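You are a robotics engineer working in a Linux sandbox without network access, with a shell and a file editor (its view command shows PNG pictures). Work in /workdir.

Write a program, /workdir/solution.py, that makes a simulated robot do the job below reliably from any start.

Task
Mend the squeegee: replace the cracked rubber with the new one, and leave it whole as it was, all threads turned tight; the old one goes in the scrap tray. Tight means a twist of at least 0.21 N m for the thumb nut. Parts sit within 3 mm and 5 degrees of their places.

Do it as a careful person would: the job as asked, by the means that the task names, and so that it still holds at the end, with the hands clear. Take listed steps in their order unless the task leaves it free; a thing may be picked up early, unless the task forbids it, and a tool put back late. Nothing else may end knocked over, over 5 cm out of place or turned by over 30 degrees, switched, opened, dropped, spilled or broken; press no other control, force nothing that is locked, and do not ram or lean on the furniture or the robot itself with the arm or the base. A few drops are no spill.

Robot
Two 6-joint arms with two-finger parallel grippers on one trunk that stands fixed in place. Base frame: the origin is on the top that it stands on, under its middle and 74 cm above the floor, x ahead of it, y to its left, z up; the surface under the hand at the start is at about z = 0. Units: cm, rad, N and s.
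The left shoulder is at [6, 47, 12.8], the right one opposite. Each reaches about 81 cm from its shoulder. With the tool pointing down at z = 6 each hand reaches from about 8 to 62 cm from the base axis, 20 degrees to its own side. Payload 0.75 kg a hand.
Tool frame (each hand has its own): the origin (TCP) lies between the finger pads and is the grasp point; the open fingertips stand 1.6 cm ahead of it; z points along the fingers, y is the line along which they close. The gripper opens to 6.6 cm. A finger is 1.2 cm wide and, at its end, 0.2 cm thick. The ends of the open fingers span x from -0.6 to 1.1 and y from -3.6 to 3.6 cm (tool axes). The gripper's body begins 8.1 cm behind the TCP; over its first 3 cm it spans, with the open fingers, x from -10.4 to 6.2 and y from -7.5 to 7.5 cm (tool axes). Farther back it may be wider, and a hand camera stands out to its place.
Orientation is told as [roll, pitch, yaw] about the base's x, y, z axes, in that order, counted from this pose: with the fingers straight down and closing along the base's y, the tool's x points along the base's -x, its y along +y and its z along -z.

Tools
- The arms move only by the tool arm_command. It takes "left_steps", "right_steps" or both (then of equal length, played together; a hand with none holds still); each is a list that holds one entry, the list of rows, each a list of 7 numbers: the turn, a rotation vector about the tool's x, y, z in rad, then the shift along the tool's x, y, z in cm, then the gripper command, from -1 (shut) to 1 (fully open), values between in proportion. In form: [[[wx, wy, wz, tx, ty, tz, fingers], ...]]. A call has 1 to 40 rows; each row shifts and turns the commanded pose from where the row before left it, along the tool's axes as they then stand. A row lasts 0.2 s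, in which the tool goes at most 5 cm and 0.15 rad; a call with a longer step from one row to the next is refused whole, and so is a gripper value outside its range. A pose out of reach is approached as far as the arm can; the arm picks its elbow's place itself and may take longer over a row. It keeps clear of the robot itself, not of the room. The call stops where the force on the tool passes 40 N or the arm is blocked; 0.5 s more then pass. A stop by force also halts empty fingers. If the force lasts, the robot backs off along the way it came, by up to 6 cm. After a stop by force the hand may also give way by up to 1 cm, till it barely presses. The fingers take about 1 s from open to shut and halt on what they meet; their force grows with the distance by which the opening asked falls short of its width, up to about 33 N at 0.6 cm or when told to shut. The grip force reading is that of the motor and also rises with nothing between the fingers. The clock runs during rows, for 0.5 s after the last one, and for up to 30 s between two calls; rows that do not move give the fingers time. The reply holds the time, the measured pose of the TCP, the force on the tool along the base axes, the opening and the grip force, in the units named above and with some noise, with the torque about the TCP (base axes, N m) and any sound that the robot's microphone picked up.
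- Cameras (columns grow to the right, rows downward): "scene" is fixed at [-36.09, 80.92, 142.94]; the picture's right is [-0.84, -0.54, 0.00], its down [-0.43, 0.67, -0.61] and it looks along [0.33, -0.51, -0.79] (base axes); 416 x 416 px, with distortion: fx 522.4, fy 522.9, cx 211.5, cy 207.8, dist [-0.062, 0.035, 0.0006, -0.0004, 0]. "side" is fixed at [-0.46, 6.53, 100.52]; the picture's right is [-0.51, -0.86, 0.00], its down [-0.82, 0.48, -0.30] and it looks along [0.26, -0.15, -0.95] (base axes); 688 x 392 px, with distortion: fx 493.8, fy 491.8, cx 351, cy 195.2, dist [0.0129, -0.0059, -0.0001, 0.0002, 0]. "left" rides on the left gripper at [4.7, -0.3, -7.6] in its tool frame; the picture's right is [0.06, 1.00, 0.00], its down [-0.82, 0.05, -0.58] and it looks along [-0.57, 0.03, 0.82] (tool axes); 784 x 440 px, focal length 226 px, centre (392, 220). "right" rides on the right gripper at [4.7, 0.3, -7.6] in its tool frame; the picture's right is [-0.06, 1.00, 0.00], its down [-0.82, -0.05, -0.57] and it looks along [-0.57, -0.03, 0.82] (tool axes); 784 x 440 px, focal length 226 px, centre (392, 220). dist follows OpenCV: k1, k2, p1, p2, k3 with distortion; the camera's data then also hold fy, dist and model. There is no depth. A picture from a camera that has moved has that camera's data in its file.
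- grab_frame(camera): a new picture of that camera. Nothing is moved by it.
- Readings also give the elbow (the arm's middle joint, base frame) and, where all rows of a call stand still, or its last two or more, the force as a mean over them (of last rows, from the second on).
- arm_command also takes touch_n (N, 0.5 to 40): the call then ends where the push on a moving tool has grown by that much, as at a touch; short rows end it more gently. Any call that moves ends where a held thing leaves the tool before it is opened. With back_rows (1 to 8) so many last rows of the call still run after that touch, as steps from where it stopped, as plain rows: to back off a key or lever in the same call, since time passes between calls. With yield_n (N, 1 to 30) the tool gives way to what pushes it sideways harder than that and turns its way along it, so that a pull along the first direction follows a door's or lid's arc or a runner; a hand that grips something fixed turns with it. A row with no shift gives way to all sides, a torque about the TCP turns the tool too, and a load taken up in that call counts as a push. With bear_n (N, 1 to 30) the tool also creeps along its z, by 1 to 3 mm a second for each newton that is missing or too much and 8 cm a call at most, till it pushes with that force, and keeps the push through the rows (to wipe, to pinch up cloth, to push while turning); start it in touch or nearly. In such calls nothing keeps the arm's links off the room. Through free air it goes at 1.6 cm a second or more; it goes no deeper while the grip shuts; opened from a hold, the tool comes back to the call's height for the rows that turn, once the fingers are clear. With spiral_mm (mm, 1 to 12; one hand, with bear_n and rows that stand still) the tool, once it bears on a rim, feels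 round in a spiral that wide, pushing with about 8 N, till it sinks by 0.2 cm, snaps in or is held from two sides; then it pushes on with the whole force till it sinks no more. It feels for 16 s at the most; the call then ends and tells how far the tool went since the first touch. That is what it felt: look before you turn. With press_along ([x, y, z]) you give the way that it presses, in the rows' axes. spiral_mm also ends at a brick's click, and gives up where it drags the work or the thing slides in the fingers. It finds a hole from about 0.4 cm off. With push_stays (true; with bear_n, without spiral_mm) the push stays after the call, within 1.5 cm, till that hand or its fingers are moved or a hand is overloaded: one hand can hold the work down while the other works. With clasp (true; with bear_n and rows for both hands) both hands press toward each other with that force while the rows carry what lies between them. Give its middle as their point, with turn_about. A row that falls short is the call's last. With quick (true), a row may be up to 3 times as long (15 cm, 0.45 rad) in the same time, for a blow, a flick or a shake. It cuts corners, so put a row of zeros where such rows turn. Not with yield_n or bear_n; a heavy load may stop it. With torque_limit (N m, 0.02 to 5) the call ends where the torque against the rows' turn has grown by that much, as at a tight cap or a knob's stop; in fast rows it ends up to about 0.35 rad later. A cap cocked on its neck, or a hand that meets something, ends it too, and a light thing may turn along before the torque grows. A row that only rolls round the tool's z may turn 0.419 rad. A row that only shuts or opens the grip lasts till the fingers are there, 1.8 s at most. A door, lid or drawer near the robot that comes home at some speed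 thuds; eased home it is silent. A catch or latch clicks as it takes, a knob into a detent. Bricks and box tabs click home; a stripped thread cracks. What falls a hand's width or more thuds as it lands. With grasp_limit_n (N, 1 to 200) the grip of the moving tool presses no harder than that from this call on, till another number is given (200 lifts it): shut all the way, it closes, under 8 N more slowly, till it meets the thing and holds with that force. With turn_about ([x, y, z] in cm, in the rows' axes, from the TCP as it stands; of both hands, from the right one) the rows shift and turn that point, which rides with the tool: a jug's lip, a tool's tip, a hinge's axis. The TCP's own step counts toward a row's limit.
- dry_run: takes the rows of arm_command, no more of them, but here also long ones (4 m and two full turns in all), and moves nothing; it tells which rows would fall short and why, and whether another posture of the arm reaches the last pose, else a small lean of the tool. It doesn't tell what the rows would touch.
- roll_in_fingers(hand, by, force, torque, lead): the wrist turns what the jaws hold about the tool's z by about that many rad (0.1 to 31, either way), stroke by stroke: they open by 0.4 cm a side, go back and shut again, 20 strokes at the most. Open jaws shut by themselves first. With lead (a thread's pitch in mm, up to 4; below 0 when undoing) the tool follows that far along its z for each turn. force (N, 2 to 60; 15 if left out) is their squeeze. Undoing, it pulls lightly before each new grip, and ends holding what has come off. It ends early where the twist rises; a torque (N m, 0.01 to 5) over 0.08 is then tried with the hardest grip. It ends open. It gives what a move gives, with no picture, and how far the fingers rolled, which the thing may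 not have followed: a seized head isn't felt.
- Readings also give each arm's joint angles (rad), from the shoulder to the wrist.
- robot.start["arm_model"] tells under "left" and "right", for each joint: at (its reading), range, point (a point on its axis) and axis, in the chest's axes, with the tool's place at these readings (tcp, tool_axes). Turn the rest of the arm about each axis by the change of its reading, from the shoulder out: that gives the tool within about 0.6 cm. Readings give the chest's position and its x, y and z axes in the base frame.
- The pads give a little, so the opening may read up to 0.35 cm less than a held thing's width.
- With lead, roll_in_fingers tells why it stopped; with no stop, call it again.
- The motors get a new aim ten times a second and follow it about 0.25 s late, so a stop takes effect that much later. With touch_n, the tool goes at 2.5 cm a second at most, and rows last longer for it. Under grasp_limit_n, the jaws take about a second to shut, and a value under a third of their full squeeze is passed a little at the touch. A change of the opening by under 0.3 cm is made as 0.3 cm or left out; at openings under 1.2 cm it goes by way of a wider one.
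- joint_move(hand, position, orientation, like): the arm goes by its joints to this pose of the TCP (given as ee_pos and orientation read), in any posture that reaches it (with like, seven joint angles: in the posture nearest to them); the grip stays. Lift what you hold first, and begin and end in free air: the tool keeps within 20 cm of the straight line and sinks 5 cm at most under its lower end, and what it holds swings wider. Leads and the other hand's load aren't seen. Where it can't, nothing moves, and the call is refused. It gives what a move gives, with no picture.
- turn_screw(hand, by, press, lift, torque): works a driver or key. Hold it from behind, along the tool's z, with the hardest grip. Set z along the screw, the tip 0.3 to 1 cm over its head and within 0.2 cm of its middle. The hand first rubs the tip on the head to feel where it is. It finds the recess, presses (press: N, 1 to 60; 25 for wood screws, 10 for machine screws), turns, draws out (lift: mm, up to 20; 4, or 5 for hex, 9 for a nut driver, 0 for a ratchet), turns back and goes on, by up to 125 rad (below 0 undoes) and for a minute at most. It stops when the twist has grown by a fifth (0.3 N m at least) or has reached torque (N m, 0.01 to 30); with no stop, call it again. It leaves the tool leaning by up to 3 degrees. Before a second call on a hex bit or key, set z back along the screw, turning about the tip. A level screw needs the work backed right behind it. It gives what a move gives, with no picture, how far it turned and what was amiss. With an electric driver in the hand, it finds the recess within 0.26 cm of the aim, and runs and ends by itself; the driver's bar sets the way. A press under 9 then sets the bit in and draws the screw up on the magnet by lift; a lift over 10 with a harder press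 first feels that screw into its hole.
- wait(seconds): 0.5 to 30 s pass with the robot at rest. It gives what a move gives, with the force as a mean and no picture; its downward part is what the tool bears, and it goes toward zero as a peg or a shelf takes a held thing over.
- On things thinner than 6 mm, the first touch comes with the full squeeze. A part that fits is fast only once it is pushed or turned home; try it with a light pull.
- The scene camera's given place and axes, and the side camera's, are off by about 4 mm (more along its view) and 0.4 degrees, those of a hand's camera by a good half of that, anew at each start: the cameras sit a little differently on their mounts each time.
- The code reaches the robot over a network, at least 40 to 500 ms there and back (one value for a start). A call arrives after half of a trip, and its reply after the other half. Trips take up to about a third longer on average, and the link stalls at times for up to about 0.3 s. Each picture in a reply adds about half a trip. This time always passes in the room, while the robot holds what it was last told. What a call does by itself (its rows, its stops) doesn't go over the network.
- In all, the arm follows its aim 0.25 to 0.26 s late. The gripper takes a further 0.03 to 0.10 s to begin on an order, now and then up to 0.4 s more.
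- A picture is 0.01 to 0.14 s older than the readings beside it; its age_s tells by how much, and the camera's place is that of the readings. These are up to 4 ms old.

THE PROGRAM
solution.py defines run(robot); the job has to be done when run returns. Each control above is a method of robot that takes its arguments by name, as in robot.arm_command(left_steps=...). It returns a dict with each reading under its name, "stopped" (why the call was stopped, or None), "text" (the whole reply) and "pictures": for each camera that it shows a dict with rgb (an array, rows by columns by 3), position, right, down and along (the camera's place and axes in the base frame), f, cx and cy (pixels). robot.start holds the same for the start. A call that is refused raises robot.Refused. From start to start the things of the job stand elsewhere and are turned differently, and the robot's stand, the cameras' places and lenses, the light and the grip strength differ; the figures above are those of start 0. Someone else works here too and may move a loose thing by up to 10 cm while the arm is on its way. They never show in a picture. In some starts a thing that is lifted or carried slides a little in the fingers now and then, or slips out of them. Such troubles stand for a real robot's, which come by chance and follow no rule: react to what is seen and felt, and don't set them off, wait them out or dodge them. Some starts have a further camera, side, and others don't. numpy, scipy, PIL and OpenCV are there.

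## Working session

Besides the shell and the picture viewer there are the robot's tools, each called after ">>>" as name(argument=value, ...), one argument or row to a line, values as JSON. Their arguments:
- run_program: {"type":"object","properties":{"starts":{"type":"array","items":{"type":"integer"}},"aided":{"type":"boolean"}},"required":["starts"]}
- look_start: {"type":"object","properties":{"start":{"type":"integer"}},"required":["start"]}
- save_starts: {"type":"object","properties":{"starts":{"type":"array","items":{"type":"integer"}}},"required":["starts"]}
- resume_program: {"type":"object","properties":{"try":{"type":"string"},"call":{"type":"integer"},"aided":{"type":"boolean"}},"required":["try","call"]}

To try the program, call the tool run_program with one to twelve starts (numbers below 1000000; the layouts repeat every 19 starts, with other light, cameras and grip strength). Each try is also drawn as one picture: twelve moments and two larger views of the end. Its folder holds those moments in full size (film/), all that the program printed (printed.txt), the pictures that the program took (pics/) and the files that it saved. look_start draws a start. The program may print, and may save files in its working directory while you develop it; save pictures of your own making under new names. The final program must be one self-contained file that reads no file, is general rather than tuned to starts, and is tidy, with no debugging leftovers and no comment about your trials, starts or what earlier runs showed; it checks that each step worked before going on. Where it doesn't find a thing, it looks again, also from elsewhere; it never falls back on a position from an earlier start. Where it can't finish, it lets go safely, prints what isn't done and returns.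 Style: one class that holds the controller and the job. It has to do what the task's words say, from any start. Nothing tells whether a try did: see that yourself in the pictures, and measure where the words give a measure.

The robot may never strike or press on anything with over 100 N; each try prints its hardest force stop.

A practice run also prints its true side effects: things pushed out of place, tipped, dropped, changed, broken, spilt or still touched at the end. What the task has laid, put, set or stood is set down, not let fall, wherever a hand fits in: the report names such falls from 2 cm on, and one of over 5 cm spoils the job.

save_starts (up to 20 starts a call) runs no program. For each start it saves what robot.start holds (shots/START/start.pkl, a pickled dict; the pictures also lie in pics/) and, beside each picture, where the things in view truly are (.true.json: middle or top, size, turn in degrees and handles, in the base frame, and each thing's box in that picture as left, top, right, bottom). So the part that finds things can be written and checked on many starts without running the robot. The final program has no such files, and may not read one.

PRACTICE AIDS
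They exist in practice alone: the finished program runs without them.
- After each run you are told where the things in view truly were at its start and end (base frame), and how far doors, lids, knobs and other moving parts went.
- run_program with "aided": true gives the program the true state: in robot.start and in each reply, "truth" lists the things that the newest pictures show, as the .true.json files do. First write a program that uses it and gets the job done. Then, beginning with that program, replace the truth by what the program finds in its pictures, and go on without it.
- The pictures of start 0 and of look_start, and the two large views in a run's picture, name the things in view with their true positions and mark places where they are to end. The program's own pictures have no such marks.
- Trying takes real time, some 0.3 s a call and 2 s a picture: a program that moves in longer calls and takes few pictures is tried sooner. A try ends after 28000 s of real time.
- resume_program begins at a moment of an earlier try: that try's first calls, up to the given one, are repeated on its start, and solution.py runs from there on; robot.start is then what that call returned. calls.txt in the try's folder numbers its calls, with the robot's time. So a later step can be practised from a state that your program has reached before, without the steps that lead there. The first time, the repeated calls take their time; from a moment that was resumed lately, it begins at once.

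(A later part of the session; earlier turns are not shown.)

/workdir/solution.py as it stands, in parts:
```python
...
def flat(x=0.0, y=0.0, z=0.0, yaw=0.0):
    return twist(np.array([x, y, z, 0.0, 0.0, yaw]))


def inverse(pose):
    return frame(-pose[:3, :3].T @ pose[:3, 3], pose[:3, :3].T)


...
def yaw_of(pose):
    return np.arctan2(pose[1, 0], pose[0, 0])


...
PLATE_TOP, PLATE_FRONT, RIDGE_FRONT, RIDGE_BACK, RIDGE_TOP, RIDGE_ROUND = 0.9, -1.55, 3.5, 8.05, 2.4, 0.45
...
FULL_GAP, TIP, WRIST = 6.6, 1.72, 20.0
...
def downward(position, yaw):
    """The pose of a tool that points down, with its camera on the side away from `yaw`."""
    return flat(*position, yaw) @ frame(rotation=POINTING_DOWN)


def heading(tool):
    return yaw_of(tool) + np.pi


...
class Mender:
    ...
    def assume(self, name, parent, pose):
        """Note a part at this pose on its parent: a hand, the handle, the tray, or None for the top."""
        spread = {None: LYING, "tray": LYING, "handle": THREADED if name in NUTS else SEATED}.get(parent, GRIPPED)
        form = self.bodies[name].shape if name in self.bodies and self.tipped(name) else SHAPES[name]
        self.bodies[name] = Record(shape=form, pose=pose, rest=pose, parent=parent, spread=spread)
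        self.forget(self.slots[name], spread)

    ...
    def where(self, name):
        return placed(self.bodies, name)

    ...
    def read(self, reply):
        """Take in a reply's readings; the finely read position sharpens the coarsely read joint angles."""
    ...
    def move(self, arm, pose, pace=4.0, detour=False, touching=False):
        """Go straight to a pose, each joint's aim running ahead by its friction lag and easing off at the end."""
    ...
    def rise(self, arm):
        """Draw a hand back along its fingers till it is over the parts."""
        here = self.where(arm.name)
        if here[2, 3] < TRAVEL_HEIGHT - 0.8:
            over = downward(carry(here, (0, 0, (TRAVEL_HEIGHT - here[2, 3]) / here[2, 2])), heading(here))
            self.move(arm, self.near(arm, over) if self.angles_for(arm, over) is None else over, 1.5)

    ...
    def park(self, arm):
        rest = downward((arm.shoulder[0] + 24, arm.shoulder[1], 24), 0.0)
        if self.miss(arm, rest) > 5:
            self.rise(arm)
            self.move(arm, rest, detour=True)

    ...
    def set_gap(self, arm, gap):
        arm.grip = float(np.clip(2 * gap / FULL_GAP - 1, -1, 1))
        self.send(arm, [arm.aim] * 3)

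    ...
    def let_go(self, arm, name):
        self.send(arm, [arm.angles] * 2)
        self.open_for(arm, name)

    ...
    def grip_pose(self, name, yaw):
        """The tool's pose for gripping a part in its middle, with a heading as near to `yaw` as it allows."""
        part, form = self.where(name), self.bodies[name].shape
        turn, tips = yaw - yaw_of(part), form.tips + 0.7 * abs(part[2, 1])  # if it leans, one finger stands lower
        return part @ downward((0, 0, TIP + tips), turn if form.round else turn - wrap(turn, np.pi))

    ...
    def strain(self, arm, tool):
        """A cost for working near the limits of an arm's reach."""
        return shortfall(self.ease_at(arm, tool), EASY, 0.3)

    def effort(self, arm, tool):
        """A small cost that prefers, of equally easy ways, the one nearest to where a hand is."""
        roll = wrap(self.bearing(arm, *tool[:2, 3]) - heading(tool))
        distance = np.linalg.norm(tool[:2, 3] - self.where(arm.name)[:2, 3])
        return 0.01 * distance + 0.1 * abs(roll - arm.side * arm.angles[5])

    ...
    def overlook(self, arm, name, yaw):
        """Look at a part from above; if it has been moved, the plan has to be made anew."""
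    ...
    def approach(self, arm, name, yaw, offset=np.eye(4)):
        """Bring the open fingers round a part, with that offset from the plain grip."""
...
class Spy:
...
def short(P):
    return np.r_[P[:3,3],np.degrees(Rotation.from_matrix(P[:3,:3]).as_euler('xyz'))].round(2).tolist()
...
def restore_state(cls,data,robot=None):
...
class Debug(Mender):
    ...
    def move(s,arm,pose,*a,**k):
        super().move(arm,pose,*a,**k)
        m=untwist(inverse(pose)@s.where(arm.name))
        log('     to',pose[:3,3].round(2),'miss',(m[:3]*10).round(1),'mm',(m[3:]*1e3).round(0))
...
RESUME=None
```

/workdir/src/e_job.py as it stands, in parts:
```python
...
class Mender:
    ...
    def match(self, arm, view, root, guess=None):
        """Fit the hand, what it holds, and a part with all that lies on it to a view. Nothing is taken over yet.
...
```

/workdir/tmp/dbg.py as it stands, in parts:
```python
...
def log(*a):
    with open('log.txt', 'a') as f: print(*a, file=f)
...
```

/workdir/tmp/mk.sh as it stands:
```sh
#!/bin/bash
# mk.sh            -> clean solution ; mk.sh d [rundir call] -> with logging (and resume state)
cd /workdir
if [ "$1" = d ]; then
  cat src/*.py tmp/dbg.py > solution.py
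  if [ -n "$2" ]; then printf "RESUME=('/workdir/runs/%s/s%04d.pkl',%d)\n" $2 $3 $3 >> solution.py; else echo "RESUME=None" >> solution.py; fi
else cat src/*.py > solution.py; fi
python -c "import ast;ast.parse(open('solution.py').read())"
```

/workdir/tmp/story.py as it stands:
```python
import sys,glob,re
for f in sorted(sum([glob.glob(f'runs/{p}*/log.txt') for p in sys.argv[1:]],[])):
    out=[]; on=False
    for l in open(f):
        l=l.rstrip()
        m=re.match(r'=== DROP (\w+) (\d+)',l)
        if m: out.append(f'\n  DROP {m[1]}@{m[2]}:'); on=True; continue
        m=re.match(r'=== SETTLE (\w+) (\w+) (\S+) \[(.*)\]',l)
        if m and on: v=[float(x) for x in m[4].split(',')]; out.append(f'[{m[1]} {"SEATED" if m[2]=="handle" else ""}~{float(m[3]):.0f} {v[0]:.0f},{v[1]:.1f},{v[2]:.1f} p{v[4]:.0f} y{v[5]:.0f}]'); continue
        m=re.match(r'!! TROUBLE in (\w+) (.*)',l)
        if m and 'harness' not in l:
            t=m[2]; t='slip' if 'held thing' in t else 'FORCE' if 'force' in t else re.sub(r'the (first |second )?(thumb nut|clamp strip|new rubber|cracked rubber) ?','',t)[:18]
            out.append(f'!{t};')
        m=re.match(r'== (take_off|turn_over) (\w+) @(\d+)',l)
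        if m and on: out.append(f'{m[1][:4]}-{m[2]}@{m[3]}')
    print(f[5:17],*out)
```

>>> run_program(
  starts=[234,235,236,237,238,239,240,241,242,243,244,245],
)

```text
start 234: the program ran to its end; ended at 1230 s after 623 calls; force stops 0; side effects: none; picture: runs/065_start234/film.png
truly, at the start (base frame, cm): squeegee handle middle [20.6, -2.9, 2.2], turned -62.0 degrees; new rubber middle [16.8, -23.1, 0.5], turned 30.0 degrees; clamp strip middle [17.7, -4.4, 2.2], turned -62.0 degrees; thumb nut middle [15.4, 0.0, 3.3], turned -62.0 degrees; thumb nut middle [20.1, -8.8, 3.3], turned -62.0 degrees; cracked rubber middle [16.5, -5.0, 1.4], turned -62.0 degrees; scrap top [16.0, 24.3, 0.4], turned -81.0 degrees; squeegee leaflet middle [50.5, 8.6, 13.3], turned -83.0 degrees; scrap tray middle [16.0, 24.3, 1.3], turned -81.0 degrees
truly, at the end (base frame, cm): squeegee handle middle [21.2, -2.5, 2.2], turned -68.0 degrees; new rubber middle [16.9, -4.2, 1.3], turned -68.0 degrees; clamp strip middle [18.2, -3.7, 2.2], turned -68.0 degrees; thumb nut middle [16.3, 0.9, 3.3], turned -96.0 degrees; thumb nut middle [20.0, -8.3, 3.3], turned -91.0 degrees; cracked rubber middle [15.8, 24.3, 0.9], turned -81.0 degrees; scrap top [16.0, 24.3, 0.4], turned -81.0 degrees; scrap tray middle [16.0, 24.3, 1.3], turned -81.0 degrees
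The squeegee is mended.

start 235: the program ran to its end; ended at 992 s after 630 calls; force stops 0; side effects: none; picture: runs/065_start235/film.png
truly, at the start (base frame, cm): squeegee handle middle [14.8, -4.0, 2.2], turned -101.0 degrees; new rubber middle [16.3, -24.1, 0.5], turned -29.0 degrees; clamp strip middle [11.7, -3.4, 2.2], turned -101.0 degrees; thumb nut middle [12.6, 1.5, 3.3], turned -101.0 degrees; thumb nut middle [10.7, -8.3, 3.3], turned -101.0 degrees; cracked rubber middle [10.3, -3.1, 1.4], turned -101.0 degrees; scrap top [22.1, 22.0, 0.4], turned -76.0 degrees; squeegee leaflet middle [49.3, -7.2, 13.3], turned -89.0 degrees; scrap tray middle [22.1, 22.0, 1.3], turned -76.0 degrees
truly, at the end (base frame, cm): squeegee handle middle [15.0, -3.8, 2.2], turned -116.0 degrees; new rubber middle [10.8, -1.8, 1.3], turned -116.0 degrees; clamp strip middle [12.1, -2.3, 2.2], turned -115.0 degrees; thumb nut middle [14.2, 2.1, 3.3], turned -87.0 degrees; thumb nut middle [9.9, -6.9, 3.3], turned -115.0 degrees; cracked rubber middle [22.0, 22.0, 0.9], turned -76.0 degrees; scrap top [22.1, 22.0, 0.4], turned -76.0 degrees; scrap tray middle [22.1, 22.0, 1.3], turned -76.0 degrees
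The squeegee is mended.

start 236: the program ran to its end; ended at 1084 s after 609 calls; force stops 0; side effects: none; picture: runs/065_start236/film.png
truly, at the start (base frame, cm): squeegee handle middle [24.5, -2.5, 2.2], turned -101.0 degrees; new rubber middle [42.0, 4.4, 0.5], turned -56.0 degrees; clamp strip middle [21.3, -1.9, 2.2], turned -101.0 degrees; thumb nut middle [22.2, 3.1, 3.3], turned -101.0 degrees; thumb nut middle [20.4, -6.8, 3.3], turned -101.0 degrees; cracked rubber middle [20.0, -1.6, 1.4], turned -101.0 degrees; scrap top [26.1, 27.3, 0.4], turned -92.0 degrees; scrap tray middle [26.1, 27.3, 1.3], turned -92.0 degrees; squeegee leaflet middle [61.9, -4.1, 13.3], turned -90.0 degrees
truly, at the end (base frame, cm): squeegee handle middle [25.7, -3.0, 2.2], turned -108.0 degrees; new rubber middle [21.4, -1.6, 1.3], turned -108.0 degrees; clamp strip middle [22.7, -2.1, 2.2], turned -108.0 degrees; thumb nut middle [24.2, 2.7, 3.3], turned -95.0 degrees; thumb nut middle [21.1, -6.7, 3.3], turned -115.0 degrees; cracked rubber middle [26.1, 27.3, 0.9], turned -92.0 degrees; scrap top [26.1, 27.3, 0.4], turned -92.0 degrees; scrap tray middle [26.1, 27.3, 1.3], turned -92.0 degrees
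Trouble: the left arm was stopped (stopped in row 8 (left hand): the held thing left the tool; the commanded pose is now the measured one).
The squeegee is mended.

start 237: the program ran to its end; ended at 1108 s after 640 calls; force stops 0; side effects: none; picture: runs/065_start237/film.png
truly, at the start (base frame, cm): squeegee handle middle [22.7, -9.4, 2.2], turned -86.0 degrees; new rubber middle [39.5, -5.2, 0.5], turned 129.0 degrees; clamp strip middle [19.5, -9.6, 2.2], turned -86.0 degrees; thumb nut middle [19.2, -4.6, 3.3], turned -86.0 degrees; thumb nut middle [19.8, -14.6, 3.3], turned -86.0 degrees; cracked rubber middle [18.1, -9.7, 1.4], turned -86.0 degrees; scrap top [29.7, 16.9, 0.4], turned 153.0 degrees; scrap tray middle [29.7, 16.9, 1.3], turned 153.0 degrees; squeegee leaflet middle [63.2, 18.4, 13.3], turned -94.0 degrees
truly, at the end (base frame, cm): squeegee handle middle [23.1, -9.3, 2.2], turned -89.0 degrees; new rubber middle [18.5, -9.5, 1.3], turned -90.0 degrees; clamp strip middle [19.8, -9.3, 2.2], turned -90.0 degrees; thumb nut middle [19.8, -4.4, 3.3], turned -1.0 degrees; thumb nut middle [19.9, -14.4, 3.3], turned -84.0 degrees; cracked rubber middle [29.6, 17.0, 0.9], turned -27.0 degrees; scrap top [29.8, 17.0, 0.4], turned 153.0 degrees; scrap tray middle [29.8, 17.0, 1.3], turned 153.0 degrees
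The squeegee is mended.

start 238: the program ran to its end; ended at 1248 s after 673 calls; force stops 0; side effects: none; picture: runs/065_start238/film.png
truly, at the start (base frame, cm): squeegee handle middle [19.6, -28.0, 2.2], turned -94.0 degrees; new rubber middle [54.4, -36.1, 0.5], turned -172.0 degrees; clamp strip middle [16.4, -27.8, 2.2], turned -94.0 degrees; thumb nut middle [16.7, -22.8, 3.3], turned -94.0 degrees; thumb nut middle [16.0, -32.8, 3.3], turned -94.0 degrees; cracked rubber middle [15.0, -27.7, 1.4], turned -94.0 degrees; scrap top [31.4, 17.5, 0.4], turned -100.0 degrees; scrap tray middle [31.4, 17.5, 1.3], turned -100.0 degrees
truly, at the end (base frame, cm): squeegee handle middle [21.1, -27.3, 2.2], turned -105.0 degrees; new rubber middle [16.6, -26.1, 1.3], turned -105.0 degrees; clamp strip middle [18.1, -26.4, 2.2], turned -105.0 degrees; thumb nut middle [19.2, -21.7, 3.3], turned 150.0 degrees; thumb nut middle [16.6, -31.3, 3.3], turned -21.0 degrees; cracked rubber middle [31.4, 17.2, 0.9], turned -100.0 degrees; scrap top [31.4, 17.5, 0.4], turned -100.0 degrees; scrap tray middle [31.4, 17.5, 1.3], turned -100.0 degrees
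The squeegee is mended.

start 239: the program ran to its end; ended at 1007 s after 589 calls; force stops 0; side effects: none; picture: runs/065_start239/film.png
truly, at the start (base frame, cm): squeegee handle middle [21.8, 1.4, 2.2], turned -109.0 degrees; new rubber middle [22.0, -23.3, 0.5], turned 175.0 degrees; clamp strip middle [18.7, 2.4, 2.2], turned -109.0 degrees; thumb nut middle [20.3, 7.1, 3.3], turned -109.0 degrees; thumb nut middle [17.1, -2.3, 3.3], turned -109.0 degrees; cracked rubber middle [17.4, 2.9, 1.4], turned -109.0 degrees; scrap top [26.7, 30.2, 0.4], turned -76.0 degrees; squeegee leaflet middle [49.7, -3.9, 13.3], turned -81.0 degrees; scrap tray middle [26.7, 30.2, 1.3], turned -76.0 degrees
truly, at the end (base frame, cm): squeegee handle middle [21.3, 1.5, 2.2], turned -117.0 degrees; new rubber middle [17.1, 3.6, 1.3], turned -117.0 degrees; clamp strip middle [18.5, 2.9, 2.2], turned -117.0 degrees; thumb nut middle [20.7, 7.5, 3.3], turned -123.0 degrees; thumb nut middle [16.1, -1.4, 3.3], turned -166.0 degrees; cracked rubber middle [26.4, 29.7, 0.9], turned -76.0 degrees; scrap top [26.7, 30.1, 0.4], turned -76.0 degrees; scrap tray middle [26.7, 30.1, 1.3], turned -76.0 degrees
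Trouble: the first thumb nut isn't where it was.
The squeegee is mended.

start 240: the program ran to its end; ended at 1700 s after 882 calls; force stops 0; side effects: none; picture: runs/065_start240/film.png
truly, at the start (base frame, cm): squeegee handle middle [35.6, -19.6, 2.2], turned -125.0 degrees; new rubber middle [22.5, -41.4, 0.5], turned -58.0 degrees; clamp strip middle [32.9, -17.8, 2.2], turned -125.0 degrees; thumb nut middle [35.8, -13.7, 3.3], turned -125.0 degrees; thumb nut middle [30.1, -21.9, 3.3], turned -125.0 degrees; cracked rubber middle [31.8, -17.0, 1.4], turned -125.0 degrees; scrap top [29.3, 21.7, 0.4], turned -102.0 degrees; scrap tray middle [29.3, 21.7, 1.3], turned -102.0 degrees; squeegee leaflet middle [61.6, -18.9, 13.3], turned -82.0 degrees; lid middle [67.0, 79.0, 8.1], turned -80.0 degrees
truly, at the end (base frame, cm): squeegee handle middle [36.1, -21.1, 2.2], turned -135.0 degrees; new rubber middle [32.8, -17.9, 1.3], turned -134.0 degrees; clamp strip middle [33.8, -18.9, 2.2], turned -134.0 degrees; thumb nut middle [37.3, -15.3, 3.3], turned 61.0 degrees; thumb nut middle [30.2, -22.4, 3.3], turned 137.0 degrees; cracked rubber middle [29.3, 21.2, 0.9], turned -102.0 degrees; scrap top [29.3, 21.7, 0.4], turned -102.0 degrees; scrap tray middle [29.3, 21.7, 1.3], turned -102.0 degrees
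Trouble: the right arm was stopped (stopped in row 6 (right hand): the held thing left the tool; the commanded pose is now the measured one).
Trouble: the clamp strip has been moved.
Trouble: the clamp strip doesn't lie where it was put.
Trouble: the clamp strip doesn't lie where it was put.
Trouble: the right arm was stopped (stopped in row 11 (right hand): the held thing left the tool; the commanded pose is now the measured one).
The squeegee is mended.

start 241: the program ran to its end; ended at 1155 s after 601 calls; force stops 0; side effects: none; picture: runs/065_start241/film.png
truly, at the start (base frame, cm): squeegee handle middle [21.4, -16.3, 2.2], turned -99.0 degrees; new rubber middle [26.6, -36.1, 0.5], turned -142.0 degrees; clamp strip middle [18.1, -15.8, 2.2], turned -99.0 degrees; thumb nut middle [18.9, -10.9, 3.3], turned -99.0 degrees; thumb nut middle [17.4, -20.8, 3.3], turned -99.0 degrees; cracked rubber middle [16.8, -15.6, 1.4], turned -99.0 degrees; scrap top [22.6, 8.9, 0.4], turned -106.0 degrees; squeegee leaflet middle [54.7, -23.7, 13.3], turned -101.0 degrees; lid middle [62.0, 74.0, 8.1], turned -80.0 degrees; empty brown ink tub middle [62.0, 74.0, 4.1], turned -80.0 degrees
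truly, at the end (base frame, cm): squeegee handle middle [22.8, -16.5, 2.2], turned -106.0 degrees; new rubber middle [18.3, -15.1, 1.3], turned -106.0 degrees; clamp strip middle [19.8, -15.5, 2.2], turned -106.0 degrees; thumb nut middle [21.0, -10.8, 3.3], turned -109.0 degrees; thumb nut middle [18.3, -20.4, 3.3], turned -50.0 degrees; cracked rubber middle [22.7, 8.9, 0.9], turned -106.0 degrees; scrap top [22.6, 8.9, 0.4], turned -106.0 degrees; squeegee leaflet middle [54.7, -23.7, 13.3], turned -101.0 degrees; lid middle [62.0, 74.0, 8.1], turned -80.0 degrees
Trouble: the right arm was stopped (stopped in row 10 (right hand): the held thing left the tool; the commanded pose is now the measured one).
The squeegee is mended.

start 242: the program ran to its end; ended at 1199 s after 631 calls; force stops 0; side effects: none; picture: runs/065_start242/film.png
truly, at the start (base frame, cm): squeegee handle middle [16.1, 5.0, 2.2], turned -68.0 degrees; new rubber middle [29.3, -34.0, 0.5], turned 52.0 degrees; clamp strip middle [13.1, 3.8, 2.2], turned -68.0 degrees; thumb nut middle [11.2, 8.5, 3.3], turned -68.0 degrees; thumb nut middle [15.0, -0.8, 3.3], turned -68.0 degrees; cracked rubber middle [11.8, 3.3, 1.4], turned -68.0 degrees; scrap top [32.6, 30.3, 0.4], turned -101.0 degrees; squeegee leaflet middle [52.9, -7.1, 13.3], turned -80.0 degrees; scrap tray middle [32.6, 30.3, 1.3], turned -101.0 degrees
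truly, at the end (base frame, cm): squeegee handle middle [16.4, 4.5, 2.2], turned -78.0 degrees; new rubber middle [12.0, 3.5, 1.3], turned -78.0 degrees; clamp strip middle [13.2, 3.8, 2.2], turned -78.0 degrees; thumb nut middle [12.2, 8.7, 3.3], turned -115.0 degrees; thumb nut middle [14.3, -1.1, 3.3], turned -153.0 degrees; cracked rubber middle [32.5, 30.1, 0.9], turned -101.0 degrees; scrap top [32.5, 30.3, 0.4], turned -101.0 degrees; scrap tray middle [32.5, 30.3, 1.3], turned -101.0 degrees
The squeegee is mended.

start 243: the program ran to its end; ended at 1151 s after 658 calls; force stops 0; side effects: none; picture: runs/065_start243/film.png
truly, at the start (base frame, cm): squeegee handle middle [26.4, 7.5, 2.2], turned -144.0 degrees; new rubber middle [26.3, -18.3, 0.5], turned 127.0 degrees; clamp strip middle [24.6, 10.1, 2.2], turned -144.0 degrees; thumb nut middle [28.6, 13.0, 3.3], turned -144.0 degrees; thumb nut middle [20.5, 7.2, 3.3], turned -144.0 degrees; cracked rubber middle [23.7, 11.2, 1.4], turned -144.0 degrees; scrap top [24.1, 34.2, 0.4], turned -106.0 degrees; squeegee leaflet middle [52.9, -5.9, 13.3], turned -92.0 degrees; scrap tray middle [24.1, 34.2, 1.3], turned -106.0 degrees
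truly, at the end (base frame, cm): squeegee handle middle [26.5, 7.0, 2.2], turned -153.0 degrees; new rubber middle [24.5, 11.1, 1.3], turned -153.0 degrees; clamp strip middle [25.0, 9.8, 2.2], turned -152.0 degrees; thumb nut middle [29.5, 12.2, 3.3], turned 133.0 degrees; thumb nut middle [20.6, 7.6, 3.3], turned -138.0 degrees; cracked rubber middle [24.3, 34.2, 0.9], turned -106.0 degrees; scrap top [24.3, 34.4, 0.4], turned -106.0 degrees; scrap tray middle [24.3, 34.4, 1.3], turned -106.0 degrees
Trouble: the left arm was stopped (stopped in row 10 (left hand): the held thing left the tool; the commanded pose is now the measured one).
Trouble: the left arm was stopped (stopped in row 21 (left hand): the held thing left the tool; the commanded pose is now the measured one).
The squeegee is mended.

start 244: the program ran to its end; ended at 1067 s after 638 calls; force stops 0; side effects: none; picture: runs/065_start244/film.png
truly, at the start (base frame, cm): squeegee handle middle [33.8, 2.5, 2.2], turned -78.0 degrees; new rubber middle [54.6, -17.1, 0.5], turned -123.0 degrees; clamp strip middle [30.6, 1.9, 2.2], turned -78.0 degrees; thumb nut middle [29.6, 6.8, 3.3], turned -78.0 degrees; thumb nut middle [31.6, -3.0, 3.3], turned -78.0 degrees; cracked rubber middle [29.2, 1.6, 1.4], turned -78.0 degrees; scrap top [28.5, 26.5, 0.4], turned -87.0 degrees; scrap tray middle [28.5, 26.5, 1.3], turned -87.0 degrees; squeegee leaflet middle [57.5, 16.2, 13.3], turned -86.0 degrees
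truly, at the end (base frame, cm): squeegee handle middle [34.3, 2.7, 2.2], turned -90.0 degrees; new rubber middle [29.7, 2.7, 1.3], turned -90.0 degrees; clamp strip middle [31.1, 2.7, 2.2], turned -90.0 degrees; thumb nut middle [31.0, 7.7, 3.3], turned -76.0 degrees; thumb nut middle [31.0, -2.3, 3.3], turned 174.0 degrees; cracked rubber middle [28.5, 26.2, 0.9], turned -87.0 degrees; scrap top [28.6, 26.4, 0.4], turned -87.0 degrees; scrap tray middle [28.6, 26.4, 1.3], turned -87.0 degrees; squeegee leaflet middle [57.5, 16.2, 13.3], turned -86.0 degrees
Trouble: the right arm was stopped (stopped in row 6 (right hand): the held thing left the tool; the commanded pose is now the measured one).
Trouble: the left arm was stopped (stopped in row 7 (left hand): the held thing left the tool; the commanded pose is now the measured one).
The squeegee is mended.

start 245: the program ran to its end; ended at 1009 s after 603 calls; force stops 0; side effects: none; picture: runs/065_start245/film.png
truly, at the start (base frame, cm): squeegee handle middle [21.3, -9.9, 2.2], turned -134.0 degrees; new rubber middle [23.6, -33.5, 0.5], turned -102.0 degrees; clamp strip middle [19.0, -7.6, 2.2], turned -134.0 degrees; thumb nut middle [22.4, -4.1, 3.3], turned -134.0 degrees; thumb nut middle [15.5, -11.2, 3.3], turned -134.0 degrees; cracked rubber middle [18.0, -6.7, 1.4], turned -134.0 degrees; scrap top [23.1, 16.0, 0.4], turned -106.0 degrees; squeegee leaflet middle [45.5, -4.8, 13.3], turned -89.0 degrees; scrap tray middle [23.1, 16.0, 1.3], turned -106.0 degrees
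truly, at the end (base frame, cm): squeegee handle middle [20.6, -8.6, 2.2], turned -140.0 degrees; new rubber middle [17.7, -5.1, 1.3], turned -140.0 degrees; clamp strip middle [18.5, -6.1, 2.2], turned -140.0 degrees; thumb nut middle [22.4, -2.9, 3.3], turned -97.0 degrees; thumb nut middle [14.7, -9.3, 3.3], turned -164.0 degrees; cracked rubber middle [23.1, 16.0, 0.9], turned -107.0 degrees; scrap top [23.1, 16.0, 0.4], turned -106.0 degrees; scrap tray middle [23.1, 16.0, 1.3], turned -106.0 degrees
The squeegee is mended.
```

```bash
cd /workdir; python tmp/story.py 065 | cut -c1-220; cat tmp/tq.py | head -20; for r in runs/065_*; do python tmp/tq.py $(basename $r) 2>&1 | tail -1 | cut -c1-200; done; cat tmp/hturn.py | head -30
```

```text
065_start234
065_start235
065_start236 !slip;
065_start237
065_start238
065_start239 !isn't where it was;
065_start240 !slip; !has been moved; !doesn't lie where ; !doesn't lie where ; !slip;
065_start241 !slip;
065_start242
065_start243 !slip; !slip;
065_start244 !slip; !slip;
065_start245
import re,sys,glob
for d in sorted(glob.glob(f'runs/{sys.argv[1]}_start*')):
    L=open(d+'/log.txt').read().split('\n'); out=[]; drags={'l':[],'r':[]}; cur=None
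    for l in L:
        m=re.match(r'#\d+ t=\S+ (\w) (\d+) (.*)pos.*q6 (\S+) F (\[.*?\]) Tz (\S+)',l)
        if l.startswith('== nip_up'): cur=[]
        elif m:
            if cur is not None: cur.append((float(m[6]),m[1]))
            elif "'torque_limit': 0.15" in m[3] and 'STOP' not in l: drags[m[1]].append(float(m[6]))
        elif l.startswith('   ->') and cur is not None:
            h=cur[-1][1]; dr=sum(drags[h])/max(len(drags[h]),1)
            out.append(f"{h}{len(cur)-1}:{max(c[0] for c in cur):.2f}-{dr:.2f}{'' if 'True' in l else 'X'}"); cur=None
    print(d[-3:],*out)
import re,glob,sys
for f in sorted(glob.glob(f'/workdir/runs/{sys.argv[1]}_*/log.txt')):
    last=None; ev=[]; out=[]
    for l in open(f):
        if l.startswith('== ') and l.split()[1] in('unscrew','screw_down','nip_up','deliver','take_off','find'): ev.append(l.split()[1][:5])
        if 'torque_limit' in l: 
            F=re.search(r'F \[.*?, .*?, (.*?)\]',l)[1]
            ev.append(('STOP' if 'STOP' in l else 'roll')+f'(Fz{F})')
        m=re.match(r'\s+handle None \[(.*)\]',l)
        if m:
            y=float(m[1].split(',')[5])
            if last is not None:
                d=(y-last+180)%360-180
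                if abs(d)>2.5: out.append(f'{d:+.0f}:'+'/'.join(ev[-2:]))
            last=y; ev=ev[-1:] if False else []
    print(f.split('/')[-2][-3:],' '.join(out))
```

```bash
cd /workdir; grep -n "^==\|^!!" runs/065_start240/log.txt | grep -v "sight\|plan\|peek\|stroke_range\|push_clear" | sed -n 1,90p | cut -c1-140
```

```text
7:== find tray @4
19:== find new @9
34:== find handle @15
51:== unscrew nut0 @20
54:== approach right nut0 -2.0403665937927395 @20
227:== comes_off right nut0 @100
250:== comes_off right nut0 @111
271:== comes_off right nut0 @121
284:== free_spot right nut0 () @124
288:== set_down right nut0 .. @126
307:== unscrew nut1 @135
310:== approach right nut1 -2.0458110758210184 @135
468:== comes_off right nut1 @214
480:== free_spot right nut1 () @217
484:== set_down right nut1 .. @219
503:== take_off strip @228
507:== approach right strip 0.9803093384567632 .. @228
550:== free_spot right strip () @241
554:== set_down right strip .. @243
575:== deliver old @253
579:== approach right old 0.9842515253691064 .. @253
618:== free_spot right old .. @266
622:== set_down right old .. @268
641:== deliver old @277
645:== approach left old 4.125766132505443 .. @277
698:== set_down left old .. tray @297
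716:== deliver new @305
720:== approach right new 2.1296376156580203 .. @305
755:== slip_on right new @319
807:== sinks right new .. @338
831:== deliver strip @347
835:== approach right strip 0.9797089178839298 .. @347
864:== slip_on right strip @359
884:!! TROUBLE in slip_on the right arm was stopped (stopped in row 6 (right hand): the held thing left the tool; the commanded pose is now 
885:== recover @365
886:== lose strip @365
888:== find strip @366
909:== take_off strip @369
915:== approach right strip 0.9889190318482974 .. @369
935:!! TROUBLE in approach the clamp strip has been moved
936:== recover @372
937:== take_off strip @372
943:== approach right strip 0.9894644653191058 .. @372
974:== free_spot right strip () @385
978:== set_down right strip .. @387
992:== lose strip @394
993:!! TROUBLE in set_down the clamp strip doesn't lie where it was put
994:== recover @394
995:== find strip @394
1037:== take_off strip @397
1043:== approach right strip 4.114483849911278 .. @397
1072:== free_spot right strip () @409
1076:== set_down right strip .. @411
1092:== lose strip @419
1093:!! TROUBLE in set_down the clamp strip doesn't lie where it was put
1094:== recover @419
1095:== find strip @419
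1105:== deliver strip @422
1111:== approach right strip 0.9695416709156217 .. @422
1145:== slip_on right strip @436
1197:== sinks right strip .. @453
1224:== deliver nut0 @462
1228:== approach right nut0 1.0945621065170048 .. @462
1260:== slip_on right nut0 @475
1306:== sinks right nut0 .. @489
1335:== screw_down nut0 @498
1338:== approach right nut0 3.7131654535625387 @498
1475:== nip_up right 2.85 @564
1496:== deliver nut1 @582
1500:== approach right nut1 3.1548388116129615 .. @582
1524:!! TROUBLE in deliver the right arm was stopped (stopped in row 11 (right hand): the held thing left the tool; the commanded pose is no
1525:== recover @592
1526:== lose nut1 @592
1530:== find nut1 @594
1542:== turn_over nut1 @597
1543:== take_off nut1 @597
1547:== approach right nut1 1.550545654184086 .. @597
1576:== tipping_spot right @608
1580:== set_down right nut1 .. @610
1599:== approach right nut1 1.1787881116012129 .. @619
1630:== set_down right nut1 .. @631
1649:== approach right nut1 1.1834913201641957 .. @640
1681:== set_down right nut1 .. @652
1708:== deliver nut1 @663
1712:== approach right nut1 1.2075948267144447 .. @663
1740:== slip_on right nut1 @674
1784:== sinks right nut1 .. @687
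1814:== screw_down nut1 @696
1817:== approach right nut1 3.6745462598105965 @696
1953:== nip_up right 2.85 @761
```

```bash
cd /workdir; python tmp/tq.py 065; python tmp/hturn.py 065 | cut -c1-200; sed -n 884,1104p runs/065_start240/log.txt | grep -v "^   fit\|^     to" | cut -c1-150 | head -120
```

```text
234 r16:0.57-0.01 r10:0.35-0.01 r3:0.47-0.01 r12:0.41-0.01
235 r12:0.50-0.05 r12:0.52-0.05 r3:0.48-0.05 r10:0.45-0.05
236 r13:0.40-0.04 r14:0.44-0.04 r3:0.47-0.04 r7:0.52-0.04
237 r10:0.46-0.04 r16:0.38-0.04X r10:0.52-0.04 r13:0.42-0.04 r9:0.38-0.04
238 r9:0.40-0.03 r8:0.52-0.04 r6:0.56-0.04 r11:0.49-0.04
239 l11:0.36-0.05 l3:0.47-0.04 l9:0.49-0.04 l4:0.38-0.04
240 r14:0.56-0.07 r16:0.31-0.07X r16:0.39-0.07X r3:0.57-0.07 r4:0.40-0.07 r4:0.61-0.07
241 r8:0.41-0.02 r10:0.46-0.05 r3:0.62-0.05 r13:0.46-0.05
242 l9:0.43-0.07 l9:0.52-0.06 l13:0.54-0.06 l13:0.49-0.06
243 l9:0.41-0.04 l10:0.49-0.04 l15:0.51-0.04 l3:0.33-0.04
244 l6:0.45-0.04 r9:0.40-0.04 l9:0.55-0.04 r3:0.33-0.04
245 r12:0.47-0.06 r9:0.44-0.05 r4:0.41-0.05 r9:0.55-0.05
234 
235 -3:STOP(Fz0.8) -4:nip_u/deliv -4:nip_u/screw -3:nip_u/screw
236 -5:nip_u
237 
238 -3:nip_u
239 
240 -6:STOP(Fz0.5) -3:nip_u/screw -3:nip_u
241 
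242 -4:nip_u
243 -3:nip_u/screw
244 -6:nip_u/screw -3:nip_u/screw
245 
!! TROUBLE in slip_on the right arm was stopped (stopped in row 6 (right hand): the held thing left the tool; the commanded pose is now the measured o
== recover @365
== lose strip @365
#366 t=722.3 r 3  pos [32.69, -18.71, 8.72] q6 -0.134 F [-0.6, -1.0, -1.2] Tz 0.01 gap 1.1 0.1   
== find strip @366
#367 t=724.6 r 3  pos [32.69, -18.72, 8.72] q6 -0.134 F [-0.2, -0.3, -0.5] Tz 0.0 gap 6.59 0.1   
#368 t=728.9 r 16  pos [31.53, -17.98, 12.72] q6 1.477 F [6.3, 4.2, 1.4] Tz 0.09 gap 6.59 0.0   
== sight right strip @368
#369 grab right
       strip~-56 None [37.13, -17.36, 0.63, -2.68, 0.02, -123.34]
   -> True
== take_off strip @369
== push_clear strip @369
== plan strip .. @369
   -> right 0.99 cost 15.2 0.0 True
== plan strip .. @369
   -> right 0.99 cost 15.2 0.0 True
== approach right strip 0.9889190318482974 .. @369
#370 t=733.7 r 3  pos [31.4, -17.89, 12.69] q6 1.475 F [4.4, 4.5, 1.0] Tz 0.0 gap 3.19 0.0   
#371 t=738.1 r 17  pos [35.75, -19.33, 13.13] q6 -0.215 F [0.0, 0.5, -0.2] Tz 0.01 gap 3.19 0.0   
== sight right strip @371
#372 grab right
       strip~-95 None [34.77, -18.9, 0.72, -3.49, 0.03, -123.31]
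   -> True
!! TROUBLE in approach the clamp strip has been moved
== recover @372
== take_off strip @372
== push_clear strip @372
== plan strip .. @372
   -> right 0.99 cost 15.0 0.0 True
== plan strip .. @372
   -> right 0.99 cost 15.0 0.0 True
== approach right strip 0.9894644653191058 .. @372
#373 t=742.5 r 3  pos [35.78, -19.4, 13.13] q6 -0.215 F [1.2, 1.2, 1.2] Tz 0.0 gap 2.09 0.0   
#374 t=744.4 r 5  pos [33.64, -20.88, 12.93] q6 -0.211 F [-0.1, -0.1, -2.3] Tz 0.0 gap 2.09 0.1   
== sight right strip @374
#375 grab right
       strip~-95 None [34.87, -19.04, 0.72, 0.88, 0.0, -123.29]
   -> True
#376 t=747.4 r 6  pos [34.41, -19.7, 8.49] q6 -0.182 F [2.8, 2.4, -0.4] Tz -0.01 gap 2.09 0.0   
#377 t=749.4 r 5  pos [34.53, -19.72, 7.83] q6 -0.183 F [-0.3, -1.5, -1.8] Tz 0.02 gap 2.09 0.0   
#378 grab right
       strip~-95 None [35.05, -19.23, 0.75, 4.34, -0.0, -123.33]
#379 t=752.6 r 7  pos [34.8, -19.75, 4.48] q6 -0.115 F [-1.6, -1.9, -1.5] Tz 0.05 gap 2.09 0.1   
#380 grab right
       strip~-95 None [35.13, -19.33, 0.77, 6.08, 0.04, -123.36]
#381 t=755.3 r 5  pos [34.8, -19.68, 4.69] q6 -0.073 F [3.2, 4.1, 0.2] Tz 0.01 gap 2.09 0.0   
#382 t=757.3 r 5  pos [34.62, -19.79, 4.73] q6 -0.073 F [1.7, 1.9, 0.8] Tz 0.02 gap 2.09 0.2   
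#383 t=759.2 r 3  pos [34.61, -19.78, 4.73] q6 -0.073 F [1.7, 1.0, 0.8] Tz -0.01 gap 0.72 33.1   
#384 t=762.4 r 11  pos [34.45, -19.71, 9.32] q6 -0.091 F [-1.9, -3.1, -3.2] Tz 0.0 gap 0.72 32.7   
#385 grab right
       strip~-95 right [0.03, 0.11, 3.65, -179.75, -2.03, -0.04]
== free_spot right strip () @385
#386 grab scene
#387 grab side
   -> [39.0, -33.0, 0.0, 0.0, 0.0, -123.24]
== set_down right strip .. @387
#388 t=768.0 r 8  pos [37.52, -32.93, 8.81] q6 0.094 F [0.3, -2.7, -1.9] Tz 0.11 gap 0.72 32.6   
#389 grab right
       strip~-95 right [0.07, 0.08, 4.2, -179.89, -1.1, 0.08]
#390 t=771.1 r 7  pos [37.28, -33.0, 5.14] q6 0.199 F [1.9, 0.9, -2.0] Tz -0.13 gap 0.72 32.6   
#391 t=773.6 r 7  pos [37.21, -33.03, 3.87] q6 0.23 F [0.7, 1.7, -3.3] Tz 0.03 gap 0.72 32.6   
#392 t=775.0 r 2  pos [37.17, -32.99, 3.85] q6 0.234 F [3.3, 3.9, -1.4] Tz -0.08 gap 0.72 33.0   
#393 t=776.7 r 3  pos [37.18, -33.01, 3.86] q6 0.234 F [1.5, 0.8, -0.6] Tz -0.08 gap 2.13 0.1   
#394 t=779.5 r 9  pos [34.7, -30.13, 9.02] q6 -0.442 F [-0.1, -0.1, -0.2] Tz -0.07 gap 2.13 0.0   
== lose strip @394
!! TROUBLE in set_down the clamp strip doesn't lie where it was put
== recover @394
== find strip @394
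#395 t=781.6 r 3  pos [34.71, -30.14, 9.03] q6 -0.442 F [-0.4, 0.5, -0.9] Tz -0.07 gap 6.57 0.1   
#396 t=785.6 r 15  pos [37.31, -32.19, 13.49] q6 1.044 F [6.0, 3.3, 3.6] Tz 0.02 gap 6.57 0.0   
== sight right strip @396
#397 grab right
       strip~90 None [37.62, -33.78, 0.0, 0.0, 0.0, -124.26]
   -> True
== take_off strip @397
== push_clear strip @397
== plan strip .. @397
   -> right 4.11 cost 0.2 0.0 True
== plan strip .. @397
   -> right 4.11 cost 0.2 0.0 True
== approach right strip 4.114483849911278 .. @397
#398 t=789.7 r 3  pos [37.27, -32.2, 13.44] q6 1.044 F [3.2, 0.8, 0.9] Tz 0.03 gap 1.94 0.1   
#399 t=793.9 r 16  pos [38.01, -32.71, 13.22] q6 2.616 F [0.9, 0.2, -0.6] Tz 0.0 gap 1.94 0.0   
== sight right strip @399
#400 grab right
       strip~90 None [37.66, -33.78, 0.0, 0.0, 0.0, -124.35]
   -> True
#401 t=796.9 r 6  pos [37.5, -33.96, 9.08] q6 2.58 F [3.6, 1.5, 0.0] Tz 0.07 gap 1.94 0.1   
#402 t=799.3 r 7  pos [37.35, -34.03, 5.68] q6 2.588 F [-3.5, -1.4, -2.9] Tz 0.03 gap 1.94 0.0   
#403 grab right
       strip~90 None [37.73, -33.83, -0.0, 0.0, 0.0, -124.32]
#404 t=802.4 r 7  pos [37.7, -33.86, 2.11] q6 2.59 F [3.6, 0.9, -0.6] Tz 0.04 gap 1.94 0.0   
#405 grab right
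       strip~90 None [37.77, -33.93, -0.0, 0.0, 0.01, -124.37]
#406 t=805.4 r 5  pos [37.4, -34.08, 2.06] q6 2.59 F [-4.7, -1.4, -1.8] Tz 0.01 gap 1.94 0.1   
#407 t=807.1 r 3  pos [37.41, -34.07, 2.09] q6 2.59 F [-4.6, -2.6, 0.2] Tz 0.0 gap 0.7 32.8   
#408 t=810.5 r 12  pos [37.3, -33.99, 7.31] q6 2.599 F [2.2, 0.8, -3.2] Tz 0.03 gap 0.7 33.1   
#409 grab right
       strip~90 right [-0.32, 0.02, 2.41, -179.59, -1.24, -179.88]
== free_spot right strip () @409
#410 grab scene
#411 grab side
   -> [38.0, -35.0, 0.0, 0.0, 0.0, -125.07]
== set_down right strip .. @411
#412 t=815.4 r 5  pos [37.23, -33.88, 8.83] q6 2.606 F [4.3, 0.7, -2.4] Tz 0.05 gap 0.7 32.9   
#413 t=818.0 r 8  pos [39.07, -34.95, 9.59] q6 2.271 F [-1.2, -0.1, -2.8] Tz -0.16 gap 0.7 32.8   
#414 grab right
       strip~90 right [-0.02, 0.03, 2.58, -179.68, -3.12, 179.82]
#415 t=821.4 r 8  pos [39.12, -35.33, 4.55] q6 2.246 F [1.5, 0.0, -0.3] Tz 0.02 gap 0.7 33.1   
#416 t=823.7 r 7  pos [39.23, -35.14, 3.37] q6 2.239 F [3.8, 0.8, -1.2] Tz 0.06 gap 0.7 33.3   
#417 t=825.1 r 2  pos [39.24, -35.14, 3.38] q6 2.241 F [-7.2, -1.2, -2.4] Tz -0.03 gap 0.7 32.1   
#418 t=826.8 r 3  pos [39.26, -35.12, 3.39] q6 2.241 F [-2.8, -0.5, -1.1] Tz 0.0 gap 1.92 0.1   
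#419 t=829.6 r 9  pos [41.89, -37.04, 8.76] q6 2.456 F [8.9, 2.1, 0.9] Tz 0.04 gap 1.92 0.1   
== lose strip @419
!! TROUBLE in set_down the clamp strip doesn't lie where it was put
== recover @419
== find strip @419
#420 t=831.8 r 3  pos [41.88, -37.08, 8.76] q6 2.456 F [3.5, -0.3, 0.4] Tz -0.02 gap 6.59 0.0   
#421 t=835.9 r 15  pos [36.36, -33.85, 13.08] q6 1.044 F [0.5, -0.7, -2.0] Tz -0.02 gap 6.59 0.0   
```

```bash
cd /workdir; cat > tmp/htot.py <<'E'
import re,glob,sys,numpy as np
R=[]
for f in sorted(glob.glob('/workdir/runs/*/log.txt')):
    n=int(f.split('/')[-2][:3])
    if n<37: continue
    P=[[float(x) for x in m[1].split(',')] for l in open(f) if (m:=re.match(r'\s+handle None \[(.*)\]',l))]
    if len(P)<60: continue
    a,b=np.array(P[2]),np.array(P[-1])
    mid=lambda p:p[:2]+3.2*np.array([-np.sin(np.radians(p[5])),np.cos(np.radians(p[5]))])
    R.append((abs((b[5]-a[5]+180)%360-180),np.linalg.norm(mid(b)-mid(a)),f.split('/')[-2]))
R.sort(reverse=True)
print(len(R),np.percentile([r[0] for r in R],[50,90,99]).round(1),np.percentile([r[1] for r in R],[50,90,99]).round(1))
for r in R[:10]: print(round(r[0]),round(r[1],1),r[2])
R.sort(key=lambda r:-r[1])
for r in R[:6]: print(round(r[0]),round(r[1],1),r[2])
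E
python tmp/htot.py
```

```text
89 [ 7.3 15.8 26.6] [1.  2.4 4.2]
27 1.7 046_start153
27 2.9 052_start211
24 1.3 037_start146
24 3.6 061_start232
21 0.1 057_start177
19 1.0 052_start215
17 1.5 058_start190
17 2.4 058_start194
16 3.7 057_start185
16 0.7 046_start156
7 5.9 061_start231
12 4.0 059_start220
16 3.7 057_start185
24 3.6 061_start232
14 3.4 045_start206
27 2.9 052_start211
```

```bash
cd /workdir; cat tmp/dbg.py | head -120; ls runs/065_start235 | grep -v "pkl" ; ls runs/065_start235/s06*.pkl; tail -32 runs/065_start235/log.txt | grep "^==\|^#" | cut -c1-100
```

```text
import pickle, time, traceback
np.set_printoptions(precision=3, suppress=True, linewidth=200)
def log(*a):
    with open('log.txt', 'a') as f: print(*a, file=f)
def draw(view,fit,S=2):
    im=cv2.resize(np.clip(view.rgb,0,255).astype(np.uint8)[...,::-1],None,fx=S,fy=S,interpolation=cv2.INTER_CUBIC)
    m=cv2.resize(view.clear,None,fx=S,fy=S)<.5
    im[m]=im[m]*np.array([1,.7,.7])
    e=getattr(fit,'edges',None)
    if e is not None:
        for i,p in enumerate(e.pixel):
            cv2.circle(im,(int((p[0]+.5)*S*16-8),int((p[1]+.5)*S*16-8)),20,(255,255,0) if e.met[i] else (255,0,255),-1,cv2.LINE_AA,4)
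    return im
class Spy:
    def __init__(s, robot, n=0):
        s.robot=robot; s.start=robot.start; s.Refused=robot.Refused; s.n=n; s.last=robot.start; s.pic=None; s.truth=None
    def __getattr__(s, name):
        f=getattr(s.robot,name)
        def call(**k):
            s.n+=1
            r=f(**k)
            if name=='grab_frame':
                s.pic=r['pictures'][k['camera']]; s.truth=r.get('truth'); log(f'#{s.n} grab',k['camera']); return r
            if name=='dry_run': return r
            s.last=r
            h='left' if ('left_steps' in k or k.get('hand')=='left') else 'right'
            o={a:b for a,b in k.items() if not a.endswith('_steps')}
            extra=[l for l in r['text'].split('\n') if not l.startswith(('time','left','right','chest'))]
            log(f'#{s.n} t={r["time"]} {h[0]}',len(k[h+'_steps'][0]) if h+'_steps' in k else name,o or '','pos',r[h+'_ee_pos'],'q6',r[h+'_joint angles'][6],'F',r[h+'_contact_force'],'Tz',r[h+'_ft_torque'][2],'gap',r[h+'_finger_gap'],r[h+'_gripper_force'],'STOP' if r['stopped'] else '',r['stopped'] or '',extra or '')
            return r
        return call
def short(P):
    return np.r_[P[:3,3],np.degrees(Rotation.from_matrix(P[:3,:3]).as_euler('xyz'))].round(2).tolist()
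def tally(fit,n):
    e=fit.edges; own=e.owner==n
    return '+'.join(f'{e.met[own&(e.lengthwise==w)].sum()}/{(own&(e.lengthwise==w)).sum()}' for w in (True,False))
def state_of(s):
    d={k:v for k,v in vars(s).items() if k!='robot'}
    d['bodies']={n:Record(**{**vars(b),'shape':b.shape and ('form',b.shape.tipped)}) for n,b in s.bodies.items()}
    return pickle.dumps(d)
def restore_state(cls,data,robot=None):
    s=cls.__new__(cls); vars(s).update(pickle.loads(data)); s.robot=robot
    vars(s).setdefault('fallen',set()); vars(s).setdefault('board',None); vars(s).setdefault('vain_looks',0); vars(s).setdefault('failed_grips',[]); vars(s).setdefault('unchecked',['handle','tray'])
    if isinstance(s.failed_grips,list): s.failed_grips={n:list(s.failed_grips) if n=='strip' else [] for n in SHAPES}
    for a in s.arms.values(): vars(a).setdefault('knows',set(SHAPES))
    for n,b in s.bodies.items():
        vars(b).setdefault('rest',b.pose)
        if b.shape: tip=b.shape[1] if isinstance(b.shape,tuple) else 90*(int(b.shape)-1)
        if b.shape and n=='strip' and tip==90: b.shape=ON_EDGE
        elif b.shape and tip: b.shape=toppled(SHAPES[n],tip)
        elif b.shape: b.shape=rubber(SHAPES[n].paint,min(s.arms[b.parent].gap+.05,5.5)) if n in ('old','new') and b.parent in HANDS else SHAPES[n]
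    return s
class Debug(Mender):
    def view_from(s,arm):
        v=super().view_from(arm)
        pic=dict(s.robot.pic); pic['rgb']=cv2.imencode('.png',pic['rgb'],[cv2.IMWRITE_PNG_COMPRESSION,1])[1]
        pickle.dump((arm.name,pic,state_of(s)),open(f'v{s.robot.n:04d}.pkl','wb'))
        for t in s.robot.truth or []:
            if 'leaflet' not in t['name'] and 'centre' in t: log('      TRUE',t['name'],t.get('centre'),t.get('yaw'),t.get('tilt'),t.get('foot_top_z'))
        return v
    def match(s,arm,view,root,guess=None):
        fit=super().match(arm,view,root,guess)
        if fit is None: log('   fit',root,'NONE'); return fit
        if guess is not None and guess[0].tipped and agreement(fit,root)<.7: return fit
        log('   fit',root,f'guess{guess[0].tipped:.0f}' if guess is not None else '',{n:tally(fit,n) for n in fit.parts},'tool',fit.steps[:6].round(2))
        return fit
    def accept(s,arm,fit):
        super().accept(arm,fit)
        for n in fit.parts:
            if (fit.edges.owner==n).any():
                b=s.bodies[n]
                log('      ',n+(f'~{b.shape.tipped:.0f}' if b.shape.tipped else ''),b.parent,short(b.pose),*(['on handle',short(inverse(s.where('handle'))@s.where(n))] if b.parent==arm.name and 'handle' in fit.parts else []))
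    def move(s,arm,pose,*a,**k):
        super().move(arm,pose,*a,**k)
        m=untwist(inverse(pose)@s.where(arm.name))
        log('     to',pose[:3,3].round(2),'miss',(m[:3]*10).round(1),'mm',(m[3:]*1e3).round(0))
def _traced(name):
    f=getattr(Mender,name)
    def g(s,*a,**k):
        words=[getattr(x,'name',x) if not isinstance(x,(np.ndarray,list)) and not callable(x) else '..' for x in a]
        log(f'== {name}',*words,f'@{s.robot.n}')
        if name in ('find','turn_over','unscrew','take_off','deliver','screw_down','recover','inspect'): open(f's{s.robot.n:04d}.pkl','wb').write(state_of(s))
        try: r=f(s,*a,**k)
        except Trouble as e:
            if not getattr(e,'told',0): log('!! TROUBLE in',name,e); e.told=1
            raise
        if name in ('free_spot','tipping_spot'): log('   ->',short(r))
        if name=='plan': log('   ->',r[0].arm.name,round(heading(r[0].tool),2),'cost',round(r[0].start,1),round(r[0].end,1),r[1])
        if name in ('sinks','feels_on','stroke_range','sight','comes_off','nip_up'): log('   ->',[getattr(x,'name',x) for x in r] if isinstance(r,tuple) else r)
        return r
    setattr(Debug,name,g)
for _n in ('push_clear','inspect','turn_over','tipping_spot','lose','find','unscrew','take_off','deliver','screw_down','recover','plan','free_spot','approach','set_down','peek','slip_on','stroke_range','sight','comes_off','nip_up','sinks','feels_on'): _traced(_n)
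def run(robot):
    if RESUME: restore_state(Debug,open(RESUME[0],'rb').read(),Spy(robot,RESUME[1])).run()
    else: Debug(Spy(robot)).run()
calls.txt
film
film.png
log.txt
pics
printed.txt
solution.py
runs/065_start235/s0617.pkl
runs/065_start235/s0624.pkl
#624 grab right
== inspect tray @624
#625 t=972.7 l 3  pos [29.83, 46.84, 24.04] q6 -0.044 F [0.7, -0.7, 1.7] Tz 0.04 gap 6.6 0.1   
#626 t=977.0 r 18  pos [29.44, -46.76, 23.38] q6 -0.024 F [3.9, 0.9, -0.1] Tz 0.03 gap 6.6 0.2   
#627 t=984.0 l 32  pos [23.65, 22.57, 13.2] q6 -1.976 F [3.5, -2.0, 3.4] Tz -0.05 gap 6.6 0.1   
== sight left tray @627
#628 grab left
#629 grab left
#630 t=991.7 l 32  pos [29.99, 46.94, 24.0] q6 -0.031 F [2.5, 0.3, 3.5] Tz -0.01 gap 6.6 0.1   
```

```bash
cd /workdir; ls runs/065_start244/s06*.pkl; n=$(ls runs/065_start244/s06*.pkl | tail -1 | sed 's/.*s0\([0-9]*\).pkl/\1/'); echo $n; tmp/mk.sh d 065_start244 $n; cat >> solution.py <<'E'
class Exp(Debug):
    def run(s):
        H=s.where('handle'); home=flat(-2,-7,0)@H@flat(yaw=-0.6)
        ridge=(0,(RIDGE_FRONT+RIDGE_BACK)/2,TIP+PLATE_TOP+0.5)
        ways=[(arm,H@downward(ridge,t)) for arm in s.arms.values() for t in (0,np.pi)]
        arm,tool=min(ways,key=lambda w:s.strain(*w)+s.strain(w[0],home@inverse(H)@w[1])+s.effort(*w))
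        yaw=heading(tool)
        s.approach(arm,'handle',yaw,inverse(s.grip_pose('handle',yaw))@tool)
        s.set_gap(arm,0.0)
        held=inverse(s.where(arm.name))@s.where('handle')
        s.move(arm,home@inverse(held),0.5,touching=True)
        P=s.where(arm.name)@held
        s.let_go(arm,'handle'); s.assume('handle',None,flat(*P[:2,3],yaw=yaw_of(P)))
        s.rise(arm); s.overlook(arm,'handle',yaw)
        print(short(home),short(s.where('handle')))
        s.park(arm)
def run(robot): restore_state(Exp,open(RESUME[0],'rb').read(),Spy(robot,RESUME[1])).run()
E
```

```text
runs/065_start244/s0606.pkl
runs/065_start244/s0624.pkl
runs/065_start244/s0633.pkl
633
```

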